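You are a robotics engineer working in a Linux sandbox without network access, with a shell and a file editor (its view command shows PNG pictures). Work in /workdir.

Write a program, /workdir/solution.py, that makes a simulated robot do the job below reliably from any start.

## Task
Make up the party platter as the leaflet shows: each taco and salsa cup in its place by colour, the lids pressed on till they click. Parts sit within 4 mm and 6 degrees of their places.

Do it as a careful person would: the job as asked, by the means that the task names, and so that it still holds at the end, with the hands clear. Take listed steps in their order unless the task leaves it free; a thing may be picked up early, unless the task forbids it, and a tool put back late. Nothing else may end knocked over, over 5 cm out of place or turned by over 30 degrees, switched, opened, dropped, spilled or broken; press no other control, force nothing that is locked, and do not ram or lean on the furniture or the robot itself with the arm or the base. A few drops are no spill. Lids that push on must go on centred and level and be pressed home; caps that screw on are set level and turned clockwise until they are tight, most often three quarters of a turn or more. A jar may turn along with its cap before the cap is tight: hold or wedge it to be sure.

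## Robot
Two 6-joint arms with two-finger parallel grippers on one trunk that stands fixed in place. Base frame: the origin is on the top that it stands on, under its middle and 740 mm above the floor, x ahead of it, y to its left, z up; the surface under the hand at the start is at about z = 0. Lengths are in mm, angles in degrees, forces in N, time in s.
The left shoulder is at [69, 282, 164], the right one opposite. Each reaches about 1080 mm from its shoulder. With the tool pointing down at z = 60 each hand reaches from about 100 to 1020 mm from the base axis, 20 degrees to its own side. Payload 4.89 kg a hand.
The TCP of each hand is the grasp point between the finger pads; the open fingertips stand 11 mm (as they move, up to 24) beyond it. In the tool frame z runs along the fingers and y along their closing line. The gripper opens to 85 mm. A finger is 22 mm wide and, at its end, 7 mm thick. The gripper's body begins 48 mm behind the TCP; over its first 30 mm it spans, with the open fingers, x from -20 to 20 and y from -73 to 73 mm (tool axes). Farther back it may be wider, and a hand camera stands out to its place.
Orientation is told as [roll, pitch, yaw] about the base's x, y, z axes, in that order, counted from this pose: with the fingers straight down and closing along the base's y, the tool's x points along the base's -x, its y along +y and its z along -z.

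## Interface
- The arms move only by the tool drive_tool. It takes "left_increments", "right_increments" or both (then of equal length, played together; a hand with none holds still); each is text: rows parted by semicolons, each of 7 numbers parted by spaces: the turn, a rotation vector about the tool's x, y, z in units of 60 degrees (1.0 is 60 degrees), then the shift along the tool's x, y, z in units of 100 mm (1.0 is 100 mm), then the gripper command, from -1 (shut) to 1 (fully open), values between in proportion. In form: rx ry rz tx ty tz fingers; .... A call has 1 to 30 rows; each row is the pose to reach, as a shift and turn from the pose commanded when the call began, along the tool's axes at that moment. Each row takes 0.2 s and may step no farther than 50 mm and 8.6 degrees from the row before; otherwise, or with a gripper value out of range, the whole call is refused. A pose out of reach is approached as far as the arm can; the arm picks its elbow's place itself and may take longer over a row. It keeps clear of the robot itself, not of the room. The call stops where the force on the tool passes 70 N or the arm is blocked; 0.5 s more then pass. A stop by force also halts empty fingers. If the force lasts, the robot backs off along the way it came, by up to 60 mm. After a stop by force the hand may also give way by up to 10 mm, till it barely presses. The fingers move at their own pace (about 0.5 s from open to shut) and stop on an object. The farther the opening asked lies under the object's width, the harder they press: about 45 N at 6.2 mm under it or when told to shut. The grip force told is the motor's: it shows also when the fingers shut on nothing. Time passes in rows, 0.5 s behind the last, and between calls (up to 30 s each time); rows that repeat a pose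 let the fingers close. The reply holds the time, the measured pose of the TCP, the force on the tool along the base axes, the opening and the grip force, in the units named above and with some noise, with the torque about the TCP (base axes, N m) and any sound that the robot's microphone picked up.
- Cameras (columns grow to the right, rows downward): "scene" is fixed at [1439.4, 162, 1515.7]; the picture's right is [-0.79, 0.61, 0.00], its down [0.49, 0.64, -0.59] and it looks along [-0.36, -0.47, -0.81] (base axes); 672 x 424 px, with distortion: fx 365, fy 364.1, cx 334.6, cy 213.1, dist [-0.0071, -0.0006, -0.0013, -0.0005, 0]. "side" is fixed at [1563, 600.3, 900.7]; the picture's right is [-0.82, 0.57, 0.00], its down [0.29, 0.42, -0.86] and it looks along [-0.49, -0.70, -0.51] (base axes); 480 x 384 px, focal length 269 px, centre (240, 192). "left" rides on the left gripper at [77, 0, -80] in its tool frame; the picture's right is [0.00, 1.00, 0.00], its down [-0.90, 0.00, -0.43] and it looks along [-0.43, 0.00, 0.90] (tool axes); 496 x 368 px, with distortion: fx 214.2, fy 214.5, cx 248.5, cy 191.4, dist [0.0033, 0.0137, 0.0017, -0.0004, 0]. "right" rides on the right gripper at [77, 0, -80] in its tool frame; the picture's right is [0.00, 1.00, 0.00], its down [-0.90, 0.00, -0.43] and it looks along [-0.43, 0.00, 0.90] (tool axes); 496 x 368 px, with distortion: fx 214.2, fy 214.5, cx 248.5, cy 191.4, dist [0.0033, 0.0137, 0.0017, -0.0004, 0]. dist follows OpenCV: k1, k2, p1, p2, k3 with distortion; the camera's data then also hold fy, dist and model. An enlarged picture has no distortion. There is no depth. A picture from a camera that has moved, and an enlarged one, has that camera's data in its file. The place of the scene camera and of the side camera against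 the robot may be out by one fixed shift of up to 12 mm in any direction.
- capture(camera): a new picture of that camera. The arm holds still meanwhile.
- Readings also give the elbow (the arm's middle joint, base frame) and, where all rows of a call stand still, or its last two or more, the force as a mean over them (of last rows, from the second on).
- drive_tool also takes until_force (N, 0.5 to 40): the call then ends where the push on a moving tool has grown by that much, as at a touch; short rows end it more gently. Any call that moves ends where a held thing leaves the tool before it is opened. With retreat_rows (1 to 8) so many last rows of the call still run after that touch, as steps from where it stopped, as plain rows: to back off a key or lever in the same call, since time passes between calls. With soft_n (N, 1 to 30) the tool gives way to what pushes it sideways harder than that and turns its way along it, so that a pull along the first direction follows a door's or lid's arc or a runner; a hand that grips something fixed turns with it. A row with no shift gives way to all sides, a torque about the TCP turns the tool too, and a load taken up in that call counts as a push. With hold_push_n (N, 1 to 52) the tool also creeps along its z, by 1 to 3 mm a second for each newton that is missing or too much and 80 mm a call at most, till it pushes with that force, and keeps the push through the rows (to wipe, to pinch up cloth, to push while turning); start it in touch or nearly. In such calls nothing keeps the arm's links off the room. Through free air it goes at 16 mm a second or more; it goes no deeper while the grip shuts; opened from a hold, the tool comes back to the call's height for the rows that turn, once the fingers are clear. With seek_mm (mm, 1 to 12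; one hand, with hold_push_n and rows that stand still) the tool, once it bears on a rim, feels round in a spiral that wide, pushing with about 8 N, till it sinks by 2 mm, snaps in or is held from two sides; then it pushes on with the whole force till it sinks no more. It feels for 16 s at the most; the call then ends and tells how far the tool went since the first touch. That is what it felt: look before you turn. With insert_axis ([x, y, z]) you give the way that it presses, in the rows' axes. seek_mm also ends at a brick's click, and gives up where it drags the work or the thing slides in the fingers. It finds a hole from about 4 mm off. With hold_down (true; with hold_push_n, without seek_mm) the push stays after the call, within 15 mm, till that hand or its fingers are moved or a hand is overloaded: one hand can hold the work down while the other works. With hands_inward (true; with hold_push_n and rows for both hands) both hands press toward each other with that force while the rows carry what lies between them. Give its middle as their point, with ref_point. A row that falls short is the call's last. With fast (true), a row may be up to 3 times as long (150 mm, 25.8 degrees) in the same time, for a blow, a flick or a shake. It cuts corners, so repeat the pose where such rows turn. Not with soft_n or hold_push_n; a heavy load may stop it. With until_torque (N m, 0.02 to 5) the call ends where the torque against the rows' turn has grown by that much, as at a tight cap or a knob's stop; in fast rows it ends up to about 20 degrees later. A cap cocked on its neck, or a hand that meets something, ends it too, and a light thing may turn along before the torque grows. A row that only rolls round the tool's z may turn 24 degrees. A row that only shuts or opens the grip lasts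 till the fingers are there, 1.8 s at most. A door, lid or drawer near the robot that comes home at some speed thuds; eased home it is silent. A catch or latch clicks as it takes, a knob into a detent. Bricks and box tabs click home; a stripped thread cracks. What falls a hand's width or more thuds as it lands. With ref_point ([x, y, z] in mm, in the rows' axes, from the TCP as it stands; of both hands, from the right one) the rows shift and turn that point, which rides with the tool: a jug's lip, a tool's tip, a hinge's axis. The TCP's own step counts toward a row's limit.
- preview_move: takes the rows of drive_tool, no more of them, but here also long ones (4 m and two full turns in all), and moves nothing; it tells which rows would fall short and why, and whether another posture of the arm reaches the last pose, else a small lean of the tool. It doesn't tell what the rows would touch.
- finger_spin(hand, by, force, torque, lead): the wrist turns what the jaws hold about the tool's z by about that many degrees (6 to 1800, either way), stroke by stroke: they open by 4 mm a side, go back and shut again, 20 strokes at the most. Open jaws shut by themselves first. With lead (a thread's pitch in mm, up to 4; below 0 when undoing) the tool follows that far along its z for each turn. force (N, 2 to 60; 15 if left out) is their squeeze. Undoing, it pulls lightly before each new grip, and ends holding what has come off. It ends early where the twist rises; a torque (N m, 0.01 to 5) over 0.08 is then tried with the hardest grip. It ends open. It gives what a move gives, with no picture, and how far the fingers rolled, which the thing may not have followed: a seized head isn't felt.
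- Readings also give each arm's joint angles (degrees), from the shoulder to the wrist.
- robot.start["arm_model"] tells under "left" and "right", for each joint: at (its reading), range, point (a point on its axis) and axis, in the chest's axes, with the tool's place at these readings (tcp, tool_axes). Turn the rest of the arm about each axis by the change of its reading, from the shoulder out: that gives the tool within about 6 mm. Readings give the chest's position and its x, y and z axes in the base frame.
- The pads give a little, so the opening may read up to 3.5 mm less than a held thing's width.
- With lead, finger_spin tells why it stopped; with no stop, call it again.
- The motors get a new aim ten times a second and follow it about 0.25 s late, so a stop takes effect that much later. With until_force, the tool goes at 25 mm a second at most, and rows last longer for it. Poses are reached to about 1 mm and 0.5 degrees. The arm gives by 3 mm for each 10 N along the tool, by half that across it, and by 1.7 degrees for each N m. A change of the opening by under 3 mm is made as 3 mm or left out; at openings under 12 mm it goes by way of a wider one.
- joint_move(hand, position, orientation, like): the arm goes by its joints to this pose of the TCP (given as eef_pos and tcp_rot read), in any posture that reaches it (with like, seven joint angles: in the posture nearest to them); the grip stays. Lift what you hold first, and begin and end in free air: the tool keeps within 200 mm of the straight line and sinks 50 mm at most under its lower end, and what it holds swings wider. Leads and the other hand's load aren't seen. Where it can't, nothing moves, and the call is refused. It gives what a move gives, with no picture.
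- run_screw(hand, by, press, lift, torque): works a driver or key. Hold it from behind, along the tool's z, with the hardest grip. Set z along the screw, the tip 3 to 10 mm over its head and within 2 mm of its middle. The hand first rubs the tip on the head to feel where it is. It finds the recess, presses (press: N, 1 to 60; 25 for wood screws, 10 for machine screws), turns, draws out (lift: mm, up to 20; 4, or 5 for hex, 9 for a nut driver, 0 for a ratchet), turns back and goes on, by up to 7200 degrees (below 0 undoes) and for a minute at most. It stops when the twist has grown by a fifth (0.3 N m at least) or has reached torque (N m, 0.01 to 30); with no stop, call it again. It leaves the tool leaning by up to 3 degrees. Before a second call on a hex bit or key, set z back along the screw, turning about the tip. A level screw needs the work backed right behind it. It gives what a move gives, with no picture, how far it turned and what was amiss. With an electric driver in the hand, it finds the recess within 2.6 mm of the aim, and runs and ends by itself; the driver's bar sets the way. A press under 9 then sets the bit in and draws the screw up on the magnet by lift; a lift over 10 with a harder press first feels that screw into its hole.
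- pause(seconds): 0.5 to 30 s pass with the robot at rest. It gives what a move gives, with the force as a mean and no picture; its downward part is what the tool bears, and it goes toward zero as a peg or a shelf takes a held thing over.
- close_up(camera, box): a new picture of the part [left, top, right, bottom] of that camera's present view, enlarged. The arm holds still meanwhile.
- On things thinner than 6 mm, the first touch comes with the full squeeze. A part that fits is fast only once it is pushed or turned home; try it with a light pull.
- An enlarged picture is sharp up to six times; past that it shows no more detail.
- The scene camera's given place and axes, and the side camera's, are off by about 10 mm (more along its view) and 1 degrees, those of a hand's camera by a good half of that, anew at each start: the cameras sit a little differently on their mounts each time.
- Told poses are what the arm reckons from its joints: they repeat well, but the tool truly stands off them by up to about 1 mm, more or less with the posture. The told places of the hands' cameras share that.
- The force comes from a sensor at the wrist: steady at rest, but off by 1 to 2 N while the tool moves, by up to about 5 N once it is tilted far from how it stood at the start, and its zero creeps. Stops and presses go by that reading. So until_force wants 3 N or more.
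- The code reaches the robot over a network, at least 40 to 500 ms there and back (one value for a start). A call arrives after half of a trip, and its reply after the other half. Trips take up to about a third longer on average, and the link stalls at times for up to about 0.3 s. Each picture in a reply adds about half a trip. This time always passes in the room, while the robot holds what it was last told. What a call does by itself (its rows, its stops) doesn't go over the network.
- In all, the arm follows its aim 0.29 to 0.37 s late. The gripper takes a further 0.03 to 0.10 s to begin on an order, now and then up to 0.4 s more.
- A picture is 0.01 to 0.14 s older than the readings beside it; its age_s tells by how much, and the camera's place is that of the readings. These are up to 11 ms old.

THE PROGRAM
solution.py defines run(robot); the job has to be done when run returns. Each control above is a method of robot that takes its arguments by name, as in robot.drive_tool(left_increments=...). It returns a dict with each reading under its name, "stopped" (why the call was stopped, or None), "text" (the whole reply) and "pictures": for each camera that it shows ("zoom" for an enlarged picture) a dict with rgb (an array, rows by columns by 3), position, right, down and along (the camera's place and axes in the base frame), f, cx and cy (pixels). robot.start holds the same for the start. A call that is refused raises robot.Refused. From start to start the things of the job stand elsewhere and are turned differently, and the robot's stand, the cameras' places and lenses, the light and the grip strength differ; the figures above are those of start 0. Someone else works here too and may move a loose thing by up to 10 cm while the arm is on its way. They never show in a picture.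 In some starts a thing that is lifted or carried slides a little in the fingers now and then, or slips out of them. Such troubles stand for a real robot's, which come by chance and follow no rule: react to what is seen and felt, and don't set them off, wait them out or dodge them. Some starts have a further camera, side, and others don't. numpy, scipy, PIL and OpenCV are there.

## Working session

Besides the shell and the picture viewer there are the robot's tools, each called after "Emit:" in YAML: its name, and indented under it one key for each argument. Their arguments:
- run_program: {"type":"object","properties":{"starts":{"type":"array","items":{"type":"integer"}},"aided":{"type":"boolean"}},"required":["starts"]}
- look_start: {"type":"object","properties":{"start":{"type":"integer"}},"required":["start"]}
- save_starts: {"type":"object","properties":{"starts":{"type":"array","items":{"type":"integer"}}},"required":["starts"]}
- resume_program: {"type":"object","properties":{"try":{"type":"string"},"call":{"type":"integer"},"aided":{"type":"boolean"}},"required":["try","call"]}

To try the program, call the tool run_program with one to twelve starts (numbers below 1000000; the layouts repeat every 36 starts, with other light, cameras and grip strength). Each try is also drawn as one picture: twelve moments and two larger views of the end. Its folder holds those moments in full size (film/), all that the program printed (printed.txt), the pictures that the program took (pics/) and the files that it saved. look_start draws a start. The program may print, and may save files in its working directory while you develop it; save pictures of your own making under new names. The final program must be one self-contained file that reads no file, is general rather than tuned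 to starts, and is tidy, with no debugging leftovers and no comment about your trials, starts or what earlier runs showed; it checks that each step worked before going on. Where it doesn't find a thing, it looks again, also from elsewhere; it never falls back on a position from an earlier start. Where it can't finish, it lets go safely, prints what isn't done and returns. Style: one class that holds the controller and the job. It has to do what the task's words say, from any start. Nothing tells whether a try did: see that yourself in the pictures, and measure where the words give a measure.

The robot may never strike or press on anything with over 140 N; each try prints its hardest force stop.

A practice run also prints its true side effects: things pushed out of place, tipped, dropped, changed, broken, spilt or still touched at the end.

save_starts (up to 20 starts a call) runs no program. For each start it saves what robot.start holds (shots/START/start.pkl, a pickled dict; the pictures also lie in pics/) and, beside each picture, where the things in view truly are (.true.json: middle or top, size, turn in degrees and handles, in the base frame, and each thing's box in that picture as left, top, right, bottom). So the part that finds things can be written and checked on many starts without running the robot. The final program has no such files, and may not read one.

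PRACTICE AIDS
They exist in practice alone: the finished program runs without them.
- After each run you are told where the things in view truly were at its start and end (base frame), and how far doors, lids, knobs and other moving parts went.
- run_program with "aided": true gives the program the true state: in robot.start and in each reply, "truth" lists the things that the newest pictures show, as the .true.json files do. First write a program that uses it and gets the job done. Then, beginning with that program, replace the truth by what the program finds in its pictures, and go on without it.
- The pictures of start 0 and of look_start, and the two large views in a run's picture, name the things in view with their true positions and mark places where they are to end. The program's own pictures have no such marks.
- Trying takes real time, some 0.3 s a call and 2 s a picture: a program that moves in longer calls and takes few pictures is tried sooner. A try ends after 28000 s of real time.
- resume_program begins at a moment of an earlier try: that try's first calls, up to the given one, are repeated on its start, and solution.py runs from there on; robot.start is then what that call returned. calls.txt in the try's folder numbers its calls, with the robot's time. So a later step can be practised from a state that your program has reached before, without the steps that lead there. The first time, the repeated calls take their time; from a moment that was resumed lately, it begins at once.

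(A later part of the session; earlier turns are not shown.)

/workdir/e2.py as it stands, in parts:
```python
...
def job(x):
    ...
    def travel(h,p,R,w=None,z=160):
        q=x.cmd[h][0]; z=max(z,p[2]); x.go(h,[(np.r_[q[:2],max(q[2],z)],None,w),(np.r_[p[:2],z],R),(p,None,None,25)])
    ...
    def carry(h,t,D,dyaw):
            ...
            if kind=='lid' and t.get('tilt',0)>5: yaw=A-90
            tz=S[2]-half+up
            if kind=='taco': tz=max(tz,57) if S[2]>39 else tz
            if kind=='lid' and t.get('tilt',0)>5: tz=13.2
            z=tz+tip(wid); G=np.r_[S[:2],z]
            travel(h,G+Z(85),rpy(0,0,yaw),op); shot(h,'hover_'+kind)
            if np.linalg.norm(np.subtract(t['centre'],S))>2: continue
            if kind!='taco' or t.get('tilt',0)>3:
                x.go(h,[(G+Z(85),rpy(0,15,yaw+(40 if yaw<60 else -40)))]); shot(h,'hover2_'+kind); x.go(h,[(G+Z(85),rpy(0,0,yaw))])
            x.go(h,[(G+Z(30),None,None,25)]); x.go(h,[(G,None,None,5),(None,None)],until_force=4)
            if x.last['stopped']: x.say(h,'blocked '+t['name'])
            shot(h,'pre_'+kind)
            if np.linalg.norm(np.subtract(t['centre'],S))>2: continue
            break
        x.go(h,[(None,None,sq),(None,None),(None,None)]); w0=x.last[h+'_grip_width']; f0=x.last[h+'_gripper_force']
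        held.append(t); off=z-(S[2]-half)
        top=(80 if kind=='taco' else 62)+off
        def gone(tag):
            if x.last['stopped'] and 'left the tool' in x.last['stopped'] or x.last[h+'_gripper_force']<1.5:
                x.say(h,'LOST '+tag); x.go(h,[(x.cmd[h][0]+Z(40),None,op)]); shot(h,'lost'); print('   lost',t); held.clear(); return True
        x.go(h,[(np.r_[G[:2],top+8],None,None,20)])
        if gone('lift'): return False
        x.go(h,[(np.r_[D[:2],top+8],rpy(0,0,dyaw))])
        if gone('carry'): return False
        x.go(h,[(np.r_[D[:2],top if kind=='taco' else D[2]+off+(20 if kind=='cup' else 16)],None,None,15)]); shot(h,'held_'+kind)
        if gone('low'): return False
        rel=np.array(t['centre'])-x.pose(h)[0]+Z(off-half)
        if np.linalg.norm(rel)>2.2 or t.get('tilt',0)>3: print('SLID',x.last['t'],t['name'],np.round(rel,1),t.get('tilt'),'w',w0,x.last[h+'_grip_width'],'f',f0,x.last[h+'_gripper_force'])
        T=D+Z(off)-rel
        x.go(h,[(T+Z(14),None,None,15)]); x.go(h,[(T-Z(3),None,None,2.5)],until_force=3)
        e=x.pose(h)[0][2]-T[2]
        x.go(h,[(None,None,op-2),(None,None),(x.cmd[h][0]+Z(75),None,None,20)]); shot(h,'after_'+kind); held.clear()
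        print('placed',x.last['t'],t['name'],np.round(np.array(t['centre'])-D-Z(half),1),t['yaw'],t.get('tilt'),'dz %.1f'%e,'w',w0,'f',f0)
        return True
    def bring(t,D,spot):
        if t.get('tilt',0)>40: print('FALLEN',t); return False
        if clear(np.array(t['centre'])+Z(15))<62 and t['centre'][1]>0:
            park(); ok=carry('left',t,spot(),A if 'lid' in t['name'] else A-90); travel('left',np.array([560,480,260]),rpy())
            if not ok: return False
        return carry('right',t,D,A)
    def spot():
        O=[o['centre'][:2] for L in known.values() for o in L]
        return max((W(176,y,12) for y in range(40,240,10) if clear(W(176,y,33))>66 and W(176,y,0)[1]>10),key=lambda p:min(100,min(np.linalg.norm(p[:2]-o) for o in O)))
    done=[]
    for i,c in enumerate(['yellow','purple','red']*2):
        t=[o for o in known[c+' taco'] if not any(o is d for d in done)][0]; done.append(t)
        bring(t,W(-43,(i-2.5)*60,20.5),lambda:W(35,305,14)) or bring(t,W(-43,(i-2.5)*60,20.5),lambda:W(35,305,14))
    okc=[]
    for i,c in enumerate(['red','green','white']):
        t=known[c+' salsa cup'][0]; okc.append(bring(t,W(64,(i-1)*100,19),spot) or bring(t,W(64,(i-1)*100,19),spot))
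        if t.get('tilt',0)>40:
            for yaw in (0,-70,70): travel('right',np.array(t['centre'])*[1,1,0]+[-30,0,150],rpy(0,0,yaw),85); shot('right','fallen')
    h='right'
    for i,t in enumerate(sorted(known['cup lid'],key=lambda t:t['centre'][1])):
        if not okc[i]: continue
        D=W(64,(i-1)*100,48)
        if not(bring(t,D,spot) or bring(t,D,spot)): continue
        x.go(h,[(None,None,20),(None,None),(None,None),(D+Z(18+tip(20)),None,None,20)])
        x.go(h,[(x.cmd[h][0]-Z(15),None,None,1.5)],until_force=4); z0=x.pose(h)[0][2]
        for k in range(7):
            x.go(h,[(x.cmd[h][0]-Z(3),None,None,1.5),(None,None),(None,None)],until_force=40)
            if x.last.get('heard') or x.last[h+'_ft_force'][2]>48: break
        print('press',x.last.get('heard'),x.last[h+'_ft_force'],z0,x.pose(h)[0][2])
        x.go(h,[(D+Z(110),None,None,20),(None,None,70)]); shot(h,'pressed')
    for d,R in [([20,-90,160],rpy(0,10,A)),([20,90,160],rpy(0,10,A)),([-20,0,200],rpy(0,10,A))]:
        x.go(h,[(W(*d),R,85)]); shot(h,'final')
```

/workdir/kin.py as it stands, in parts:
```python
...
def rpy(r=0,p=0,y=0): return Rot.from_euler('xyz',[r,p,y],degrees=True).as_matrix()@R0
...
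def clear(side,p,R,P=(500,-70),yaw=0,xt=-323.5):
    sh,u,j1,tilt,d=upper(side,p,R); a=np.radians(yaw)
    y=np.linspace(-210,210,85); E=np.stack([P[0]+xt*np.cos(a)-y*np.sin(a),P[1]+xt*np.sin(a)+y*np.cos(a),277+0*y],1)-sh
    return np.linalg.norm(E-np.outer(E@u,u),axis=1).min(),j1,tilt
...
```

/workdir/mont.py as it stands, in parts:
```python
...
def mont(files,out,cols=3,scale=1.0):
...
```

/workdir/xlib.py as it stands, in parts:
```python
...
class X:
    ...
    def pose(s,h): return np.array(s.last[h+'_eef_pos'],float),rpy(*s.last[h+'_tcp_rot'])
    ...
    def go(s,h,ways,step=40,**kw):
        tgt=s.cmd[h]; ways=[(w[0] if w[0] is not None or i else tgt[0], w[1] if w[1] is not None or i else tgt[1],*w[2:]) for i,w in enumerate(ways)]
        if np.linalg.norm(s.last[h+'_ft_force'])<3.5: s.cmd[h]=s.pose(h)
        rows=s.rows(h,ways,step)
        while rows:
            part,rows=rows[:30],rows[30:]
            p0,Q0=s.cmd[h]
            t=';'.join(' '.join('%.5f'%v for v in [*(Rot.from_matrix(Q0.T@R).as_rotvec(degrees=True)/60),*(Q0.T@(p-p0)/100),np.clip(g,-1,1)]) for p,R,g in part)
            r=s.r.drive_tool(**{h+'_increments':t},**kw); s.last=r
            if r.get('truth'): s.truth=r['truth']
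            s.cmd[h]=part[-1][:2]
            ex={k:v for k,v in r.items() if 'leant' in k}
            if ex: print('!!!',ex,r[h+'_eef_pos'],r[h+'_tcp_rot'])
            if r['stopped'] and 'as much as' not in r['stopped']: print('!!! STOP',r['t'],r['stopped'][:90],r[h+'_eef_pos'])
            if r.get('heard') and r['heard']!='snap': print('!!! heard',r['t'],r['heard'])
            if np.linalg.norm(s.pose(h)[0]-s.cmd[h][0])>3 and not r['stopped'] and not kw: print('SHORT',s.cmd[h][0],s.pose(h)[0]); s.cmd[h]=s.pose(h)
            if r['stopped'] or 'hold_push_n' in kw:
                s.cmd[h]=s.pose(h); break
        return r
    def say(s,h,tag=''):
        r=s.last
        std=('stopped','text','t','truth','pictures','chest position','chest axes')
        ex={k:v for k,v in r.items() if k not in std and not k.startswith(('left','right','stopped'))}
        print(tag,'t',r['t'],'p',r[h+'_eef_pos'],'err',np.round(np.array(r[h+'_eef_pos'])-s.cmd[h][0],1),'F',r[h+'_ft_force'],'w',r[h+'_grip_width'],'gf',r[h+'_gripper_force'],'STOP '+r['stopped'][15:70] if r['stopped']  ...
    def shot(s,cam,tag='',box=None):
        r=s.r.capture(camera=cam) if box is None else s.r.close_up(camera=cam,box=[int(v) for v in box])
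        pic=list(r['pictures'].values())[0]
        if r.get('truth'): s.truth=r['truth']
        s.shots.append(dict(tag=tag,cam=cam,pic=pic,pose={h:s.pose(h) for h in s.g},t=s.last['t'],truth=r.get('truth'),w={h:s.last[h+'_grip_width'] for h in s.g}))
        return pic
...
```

```bash
cd /workdir
python3 -c "
from kin import *
for P,A,p,R in [((492,-43),-2,(671.9,79.4,119.5),rpy(0,15,40)),((492,-43),-2,(671.9,79.4,119.5),rpy(0,0,0)),((494,-69),-2,(615.4,161.7,119.5),rpy(0,15,40)),((494,-69),-2,(615.4,161.7,119.5),rpy(0,0,0)),((485,-60),-2,(603.6,182.1,135.5),rpy(-.7,12.5,35)),((500,-70),0,(616.7,173.1,124.3),rpy(0,14.3,40)),((500,-70),0,(617.4,172.6,117.4),rpy(0,0,0)),((500,-70),0,(617.4,172.6,35),rpy(0,0,0)),((485,-152),-4,(595.4,-516.4,54.9),rpy()),((485,-152),-4,(668,-327,54.9),rpy()),((485,-152),-4,(629,-407,54.9),rpy()),((485,-152),-4,(590,-481,54.9),rpy())]:
  print(p,np.round(clear(-1,p,R,P,A,-283.5),1))
"
ls runs/013_start4; grep -n "" runs/013_start4/calls.txt | sed -n 195,260p | cut -c1-220
```

```text
(671.9, 79.4, 119.5) [40.3 30.3 56.3]
(671.9, 79.4, 119.5) [84.5 29.5 45. ]
(615.4, 161.7, 119.5) [44.  37.  59.9]
(615.4, 161.7, 119.5) [98.8 36.8 47.2]
(603.6, 182.1, 135.5) [48.  38.4 58.7]
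(616.7, 173.1, 124.3) [42.  37.5 61.6]
(617.4, 172.6, 117.4) [101.7  37.3  48.8]
(617.4, 172.6, 35) [84.4 37.3 52.7]
(595.4, -516.4, 54.9) [ 34.5 -24.4  19.4]
(668, -327, 54.9) [56.9 -3.9 27.2]
(629, -407, 54.9) [ 52.3 -12.3  22.2]
(590, -481, 54.9) [ 43.6 -21.1  18.2]
calls.txt
film
film.png
pics
printed.txt
shots.pkl
solution.py
195:195 288.9 s drive_tool
196:196 289.1 s capture
197:197 291.2 s drive_tool
198:198 291.4 s capture
199:199 293.4 s drive_tool
200:200 294.8 s drive_tool
201:201 297.1 s drive_tool
202:202 297.2 s capture
203:203 298.7 s drive_tool
204:204 300.1 s drive_tool
205:205 301.0 s drive_tool
206:206 301.4 s capture
207:207 304.8 s drive_tool
208:208 306.2 s drive_tool
209:209 309.2 s drive_tool
210:210 309.4 s capture
211:211 311.4 s drive_tool
212:212 311.5 s capture
213:213 313.6 s drive_tool
214:214 314.9 s drive_tool
215:215 317.1 s drive_tool
216:216 317.3 s capture
217:217 318.7 s drive_tool
218:218 320.1 s drive_tool
219:219 322.1 s drive_tool
220:220 323.5 s drive_tool
221:221 323.6 s capture
222:222 324.6 s drive_tool
223:223 327.1 s drive_tool
224:224 329.2 s drive_tool
225:225 329.4 s capture
226:226 333.9 s drive_tool
227:227 336.9 s drive_tool
228:228 337.1 s capture
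229:229 339.1 s drive_tool
230:230 339.2 s capture
231:231 341.3 s drive_tool
232:232 342.7 s drive_tool
233:233 345.1 s drive_tool
234:234 345.2 s capture
235:235 346.6 s drive_tool
236:236 348.1 s drive_tool
237:237 349.7 s drive_tool
238:238 349.8 s capture
239:239 353.1 s drive_tool
240:240 355.6 s drive_tool
241:241 355.7 s capture
242:242 357.8 s drive_tool
243:243 357.9 s capture
244:244 360.0 s drive_tool
245:245 361.4 s drive_tool
246:246 363.5 s drive_tool
247:247 363.6 s capture
248:248 365.1 s drive_tool
249:249 366.4 s drive_tool
250:250 368.1 s drive_tool
251:251 368.2 s capture
252:252 371.3 s drive_tool
253:253 372.6 s drive_tool
254:254 375.2 s drive_tool
255:255 375.3 s capture
256:256 377.4 s drive_tool
257:257 377.6 s capture
258:258 379.6 s drive_tool
259:259 381.0 s drive_tool
260:260 383.4 s drive_tool
```

```bash
cd /workdir && cat mont.py && python3 -c "
import pickle
S=pickle.load(open('runs/013_start0/shots.pkl','rb'))
print(len(S),[ (i,s['tag'],s['cam'][0]) for i,s in enumerate(S)])
print({k:(v if k!='rgb' else v.shape) for k,v in S[1]['pic'].items()})
print(S[1]['truth'][:3])
"
```

```text
import sys,cv2,numpy as np
def mont(files,out,cols=3,scale=1.0):
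    ims=[cv2.imread(f) if isinstance(f,str) else f for f in files]
    h=max(i.shape[0] for i in ims); w=max(i.shape[1] for i in ims)
    rows=(len(ims)+cols-1)//cols
    M=np.zeros((h*rows,w*cols,3),np.uint8)
    for k,i in enumerate(ims):
        M[(k//cols)*h:(k//cols)*h+i.shape[0],(k%cols)*w:(k%cols)*w+i.shape[1]]=i
    if scale!=1: M=cv2.resize(M,None,fx=scale,fy=scale,interpolation=cv2.INTER_AREA if scale<1 else cv2.INTER_CUBIC)
    cv2.imwrite(out,M)
if __name__=='__main__':
    mont(sys.argv[4:],sys.argv[1],int(sys.argv[2]),float(sys.argv[3]))
91 [(0, 'scene', 's'), (1, 'cal', 'r'), (2, 'cal', 'r'), (3, 'cal', 'r'), (4, 'cal', 'r'), (5, 'cal', 'r'), (6, 'survey', 'r'), (7, 'survey', 'r'), (8, 'survey', 'r'), (9, 'survey', 'r'), (10, 'survey', 'r'), (11, 'cal', 'l'), (12, 'cal', 'l'), (13, 'cal', 'l'), (14, 'survey', 'l'), (15, 'survey', 'l'), (16, 'hover_taco', 'r'), (17, 'pre_taco', 'r'), (18, 'held_taco', 'r'), (19, 'after_taco', 'r'), (20, 'hover_taco', 'r'), (21, 'pre_taco', 'r'), (22, 'held_taco', 'r'), (23, 'after_taco', 'r'), (24, 'hover_taco', 'r'), (25, 'pre_taco', 'r'), (26, 'held_taco', 'r'), (27, 'after_taco', 'r'), (28, 'hover_taco', 'r'), (29, 'pre_taco', 'r'), (30, 'held_taco', 'r'), (31, 'after_taco', 'r'), (32, 'hover_taco', 'r'), (33, 'pre_taco', 'r'), (34, 'held_taco', 'r'), (35, 'after_taco', 'r'), (36, 'hover_taco', 'r'), (37, 'pre_taco', 'r'), (38, 'held_taco', 'r'), (39, 'after_taco', 'r'), (40, 'hover_cup', 'r'), (41, 'hover2_cup', 'r'), (42, 'pre_cup', 'r'), (43, 'held_cup', 'r'), (44, 'after_cup', 'r'), (45, 'hover_cup', 'r'), (46, 'hover2_cup', 'r'), (47, 'pre_cup', 'r'), (48, 'held_cup', 'r'), (49, 'after_cup', 'r'), (50, 'hover_cup', 'r'), (51, 'hover2_cup', 'r'), (52, 'pre_cup', 'r'), (53, 'held_cup', 'r'), (54, 'after_cup', 'r'), (55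, 'hover_lid', 'r'), (56, 'hover2_lid', 'r'), (57, 'pre_lid', 'r'), (58, 'hover_lid', 'r'), (59, 'hover2_lid', 'r'), (60, 'pre_lid', 'r'), (61, 'held_lid', 'r'), (62, 'after_lid', 'r'), (63, 'pressed', 'r'), (64, 'hover_lid', 'l'), (65, 'hover2_lid', 'l'), (66, 'pre_lid', 'l'), (67, 'held_lid', 'l'), (68, 'after_lid', 'l'), (69, 'hover_lid', 'r'), (70, 'hover2_lid', 'r'), (71, 'pre_lid', 'r'), (72, 'held_lid', 'r'), (73, 'after_lid', 'r'), (74, 'pressed', 'r'), (75, 'hover_lid', 'l'), (76, 'hover2_lid', 'l'), (77, 'pre_lid', 'l'), (78, 'held_lid', 'l'), (79, 'after_lid', 'l'), (80, 'hover_lid', 'r'), (81, 'hover2_lid', 'r'), (82, 'pre_lid', 'r'), (83, 'lost', 'r'), (84, 'hover_lid', 'r'), (85, 'hover2_lid', 'r'), (86, 'pre_lid', 'r'), (87, 'lost', 'r'), (88, 'final', 'r'), (89, 'final', 'r'), (90, 'final', 'r')]
{'position': array([422.9, -55. , 289.2]), 'right': array([0.0182, 0.9998, 0.002 ]), 'down': array([ 0.9011, -0.0173,  0.4334]), 'along': array([ 0.4333, -0.0061, -0.9013]), 'f': 214.2, 'cx': 248.5, 'cy': 191.4, 'fy': 214.5, 'dist': array([ 0.0033,  0.0137,  0.0017, -0.0004,  0.    ]), 'model': 'radial', 'age_s': 0.101, 'rgb': (368, 496, 3)}
[{'name': 'party platter', 'centre': [501.0, -56.0, 37.0], 'size': [380.0, 230.0, 50.0], 'yaw': 89.0, 'tilt': 0, 'foot_top_z': [12.0, 62.0]}, {'name': 'yellow taco', 'centre': [337.0, -359.0, 41.0], 'size': [40.0, 130.0, 57.0], 'yaw': 176.0, 'tilt': 0, 'foot_top_z': [12.0, 69.0]}, {'name': 'purple taco', 'centre': [542.0, 248.0, 43.0], 'size': [40.0, 130.0, 57.0], 'yaw': 179.0, 'tilt': 0, 'foot_top_z': [14.0, 71.0]}]
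```

```bash
cd /workdir && cat > sh.py <<'E'
import sys,pickle,cv2
from mont import mont
# sh.py out cols scale run:idx,idx run:idx
ims=[]
for a in sys.argv[4:]:
    r,ix=a.split(':'); S=pickle.load(open(f'runs/{r}/shots.pkl','rb'))
    for i in ix.split(','):
        for s in ([S[int(i)]] if i.lstrip('-').isdigit() else [s for s in S if s['tag']==i]):
            im=s['pic']['rgb'][...,::-1].copy(); cv2.putText(im,f"{r[-7:]} {[k for k,q in enumerate(S) if q is s][0]} {s['tag']}",(3,12),0,.4,(0,255,255),1); ims.append(im)
mont(ims,sys.argv[1],int(sys.argv[2]),float(sys.argv[3]))
E
python3 sh.py v/a.png 4 1 013_start0:1,6,7,8,9,10,11,14,16,17,18,19
```

```text
(no output)
```

View /workdir/v/a.png

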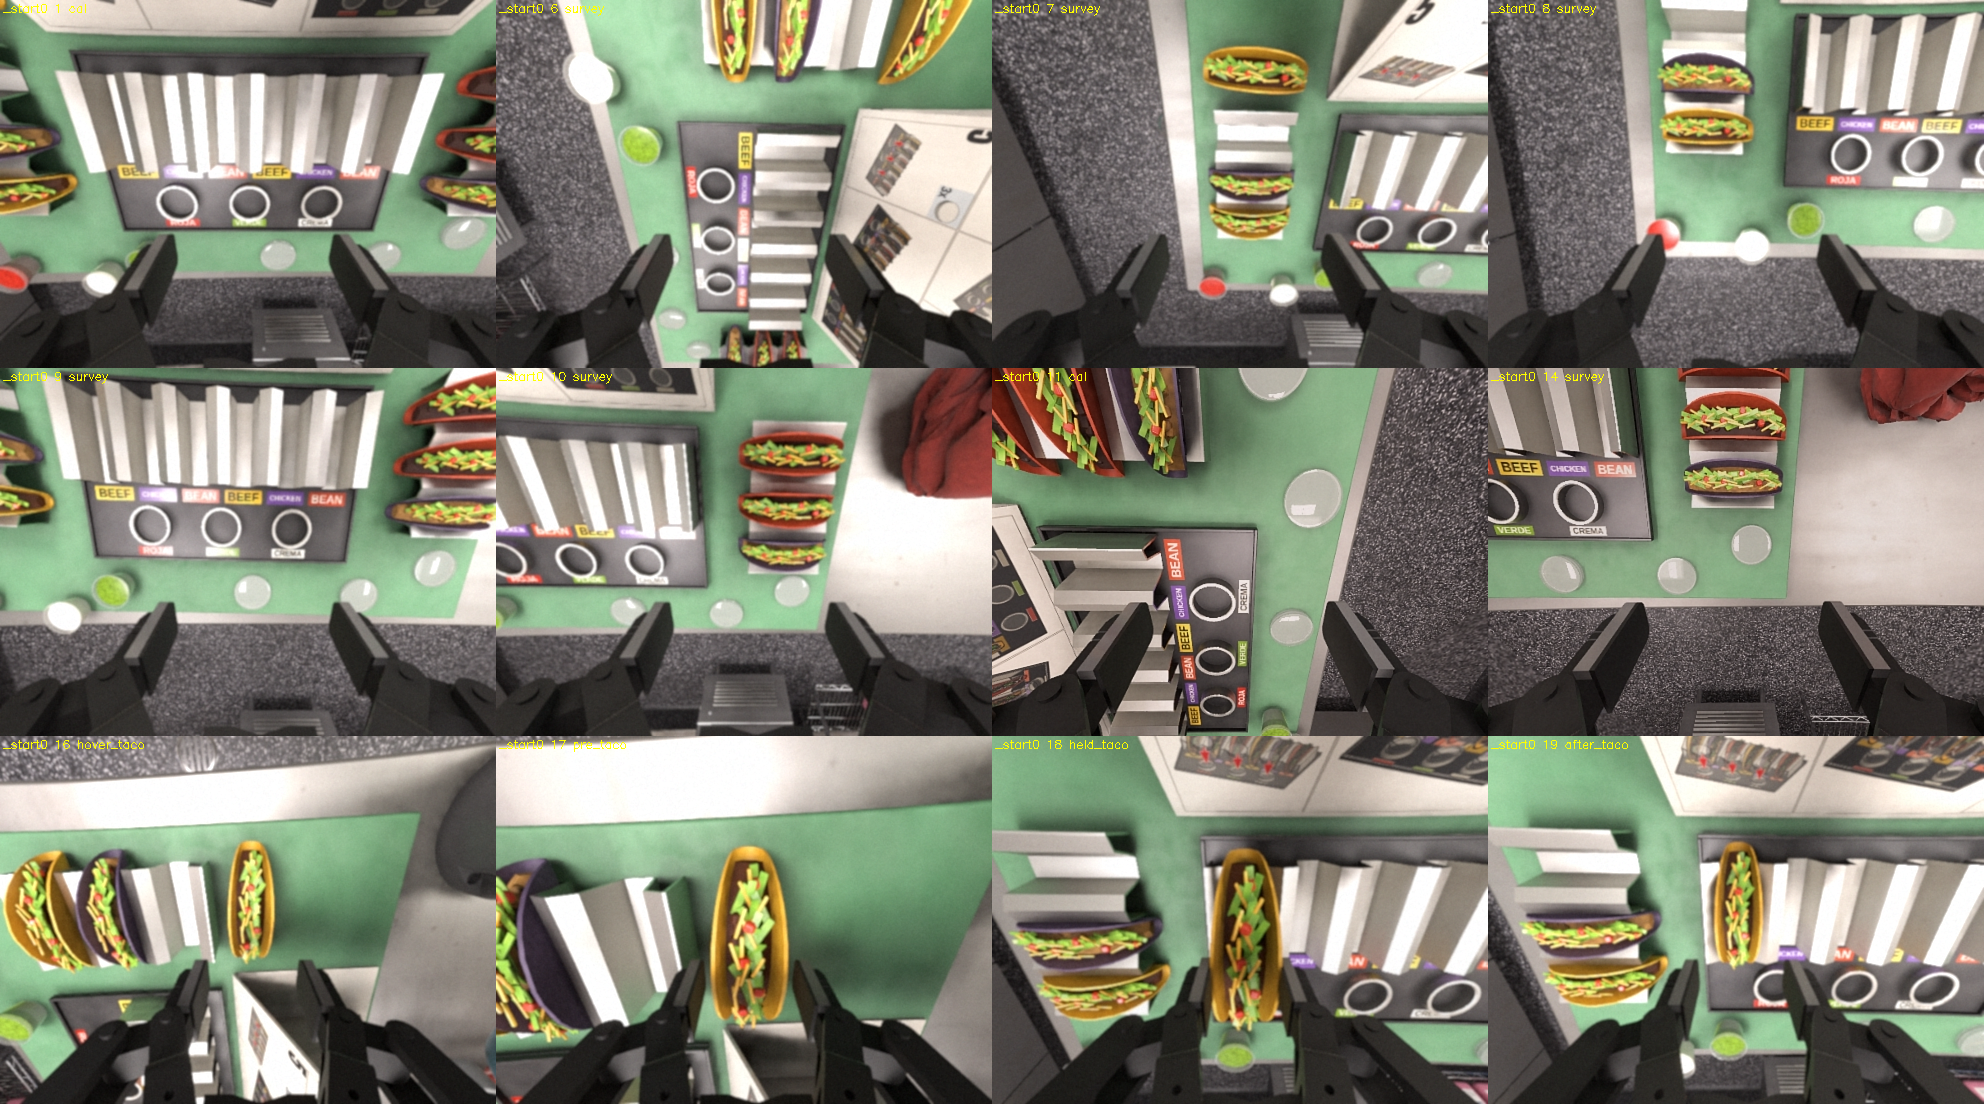

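```bash
cd /workdir && python3 sh.py v/a.png 4 1 013_start0:50,52,53,54,58,60,61,62,63,83,84,88
```

```text
(no output)
```

View /workdir/v/a.png

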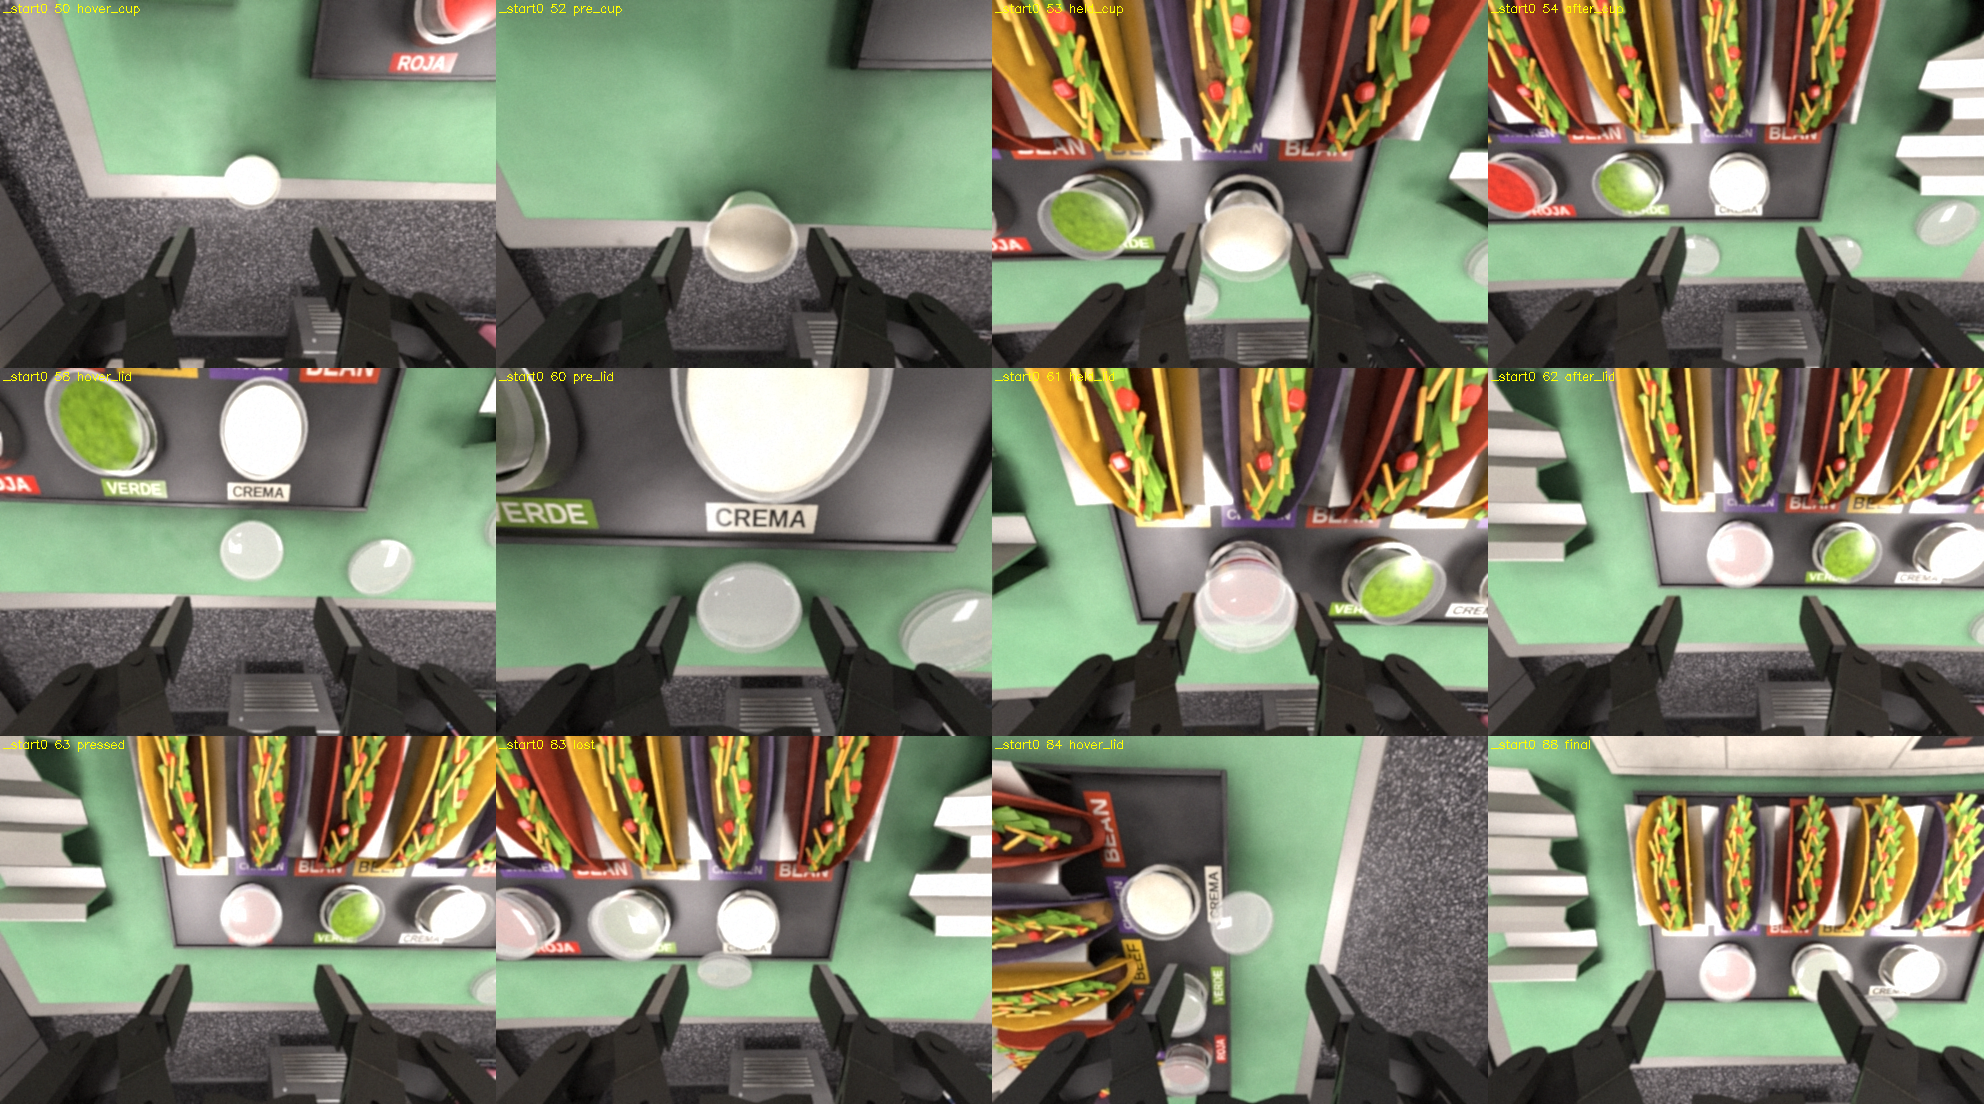

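```bash
cd /workdir && python3 - <<'E'
s=open('e2.py').read()
s=s.replace("""x.go(h,[(G+Z(85),rpy(0,15,yaw+(40 if yaw<60 else -40)))]); shot(h,'hover2_'+kind); x.go(h,[(G+Z(85),rpy(0,0,yaw))])""",
"""x.go(h,[(G+Z(85),rpy(0,0,yaw+(70 if yaw<40 else -70)))]); shot(h,'hover2_'+kind); x.go(h,[(G+Z(85),rpy(0,0,yaw))])""")
s=s.replace("""x.go(h,[(None,None,sq),(None,None),(None,None)]); w0""","""x.go(h,[(None,None,sq),(None,None),(None,None)])
        if x.last[h+'_gripper_force']<3: x.go(h,[(None,None),(None,None)])
        w0""")
s=s.replace("""x.say(h,'LOST '+tag); x.go(h,[(x.cmd[h][0]+Z(40),None,op)]); shot(h,'lost'); print('   lost',t); held.clear(); return True""",
"""q=x.cmd[h][0]; x.go(h,[(q+Z(40),None,op)]); shot(h,'lost'); print('LOST',tag,x.last['t'],np.round(q),'from',S,'to',t['name'],t['centre'],t['yaw'],t['tilt']); held.clear()
                for yy in (-70,0,70): travel(h,np.r_[t['centre'][:2],170],rpy(0,0,yy)); shot(h,'lost')
                return True""")
s=s.replace("""print('placed',x.last['t'],t['name'],np.round(np.array(t['centre'])-D-Z(half),1),t['yaw'],t.get('tilt'),'dz %.1f'%e,'w',w0,'f',f0)""",
"""err=np.array(t['centre'])-D-Z(half)
        if np.linalg.norm(err)>2.5: print('placed',x.last['t'],t['name'],np.round(err,1),t['yaw'],t.get('tilt'),'dz %.1f'%e,'w',w0,'f',f0)""")
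s=s.replace("print('press',x.last.get('heard'),x.last[h+'_ft_force'],z0,x.pose(h)[0][2])","print('press',x.last.get('heard'),x.last[h+'_ft_force'][2],z0,x.pose(h)[0][2])")
s=s.replace("ok=carry('left',t,spot()","ok=carry('left',t,spot()")
s=s.replace("bring(t,W(-43,(i-2.5)*60,20.5),lambda:W(35,305,14)) or bring(t,W(-43,(i-2.5)*60,20.5),lambda:W(35,305,14))","any(bring(t,W(-43,(i-2.5)*60,20.5),lambda:W(35,305,14)) for _ in range(3))")
s=s.replace("if not(bring(t,D,spot) or bring(t,D,spot)): continue","if not any(bring(t,D,spot) for _ in range(4)): continue")
s=s.replace("if t.get('tilt',0)>40: print('FALLEN',t); return False","if t.get('tilt',0)>40: print('FALLEN',t['name']); return False")
open('e2.py','w').write(s)
s=open('xlib.py').read()
s=s.replace("if r['stopped'] and 'as much as' not in r['stopped']:","if r['stopped'] and 'as much as' not in r['stopped'] and 'left the tool' not in r['stopped']:")
open('xlib.py','w').write(s)
E
cat xlib.py e2.py > solution.py; df -h /workdir | tail -1; du -sh runs/013_start0
```

```text
/dev/vda        252G  2.3G   79G   3% /
81M	runs/013_start0
```

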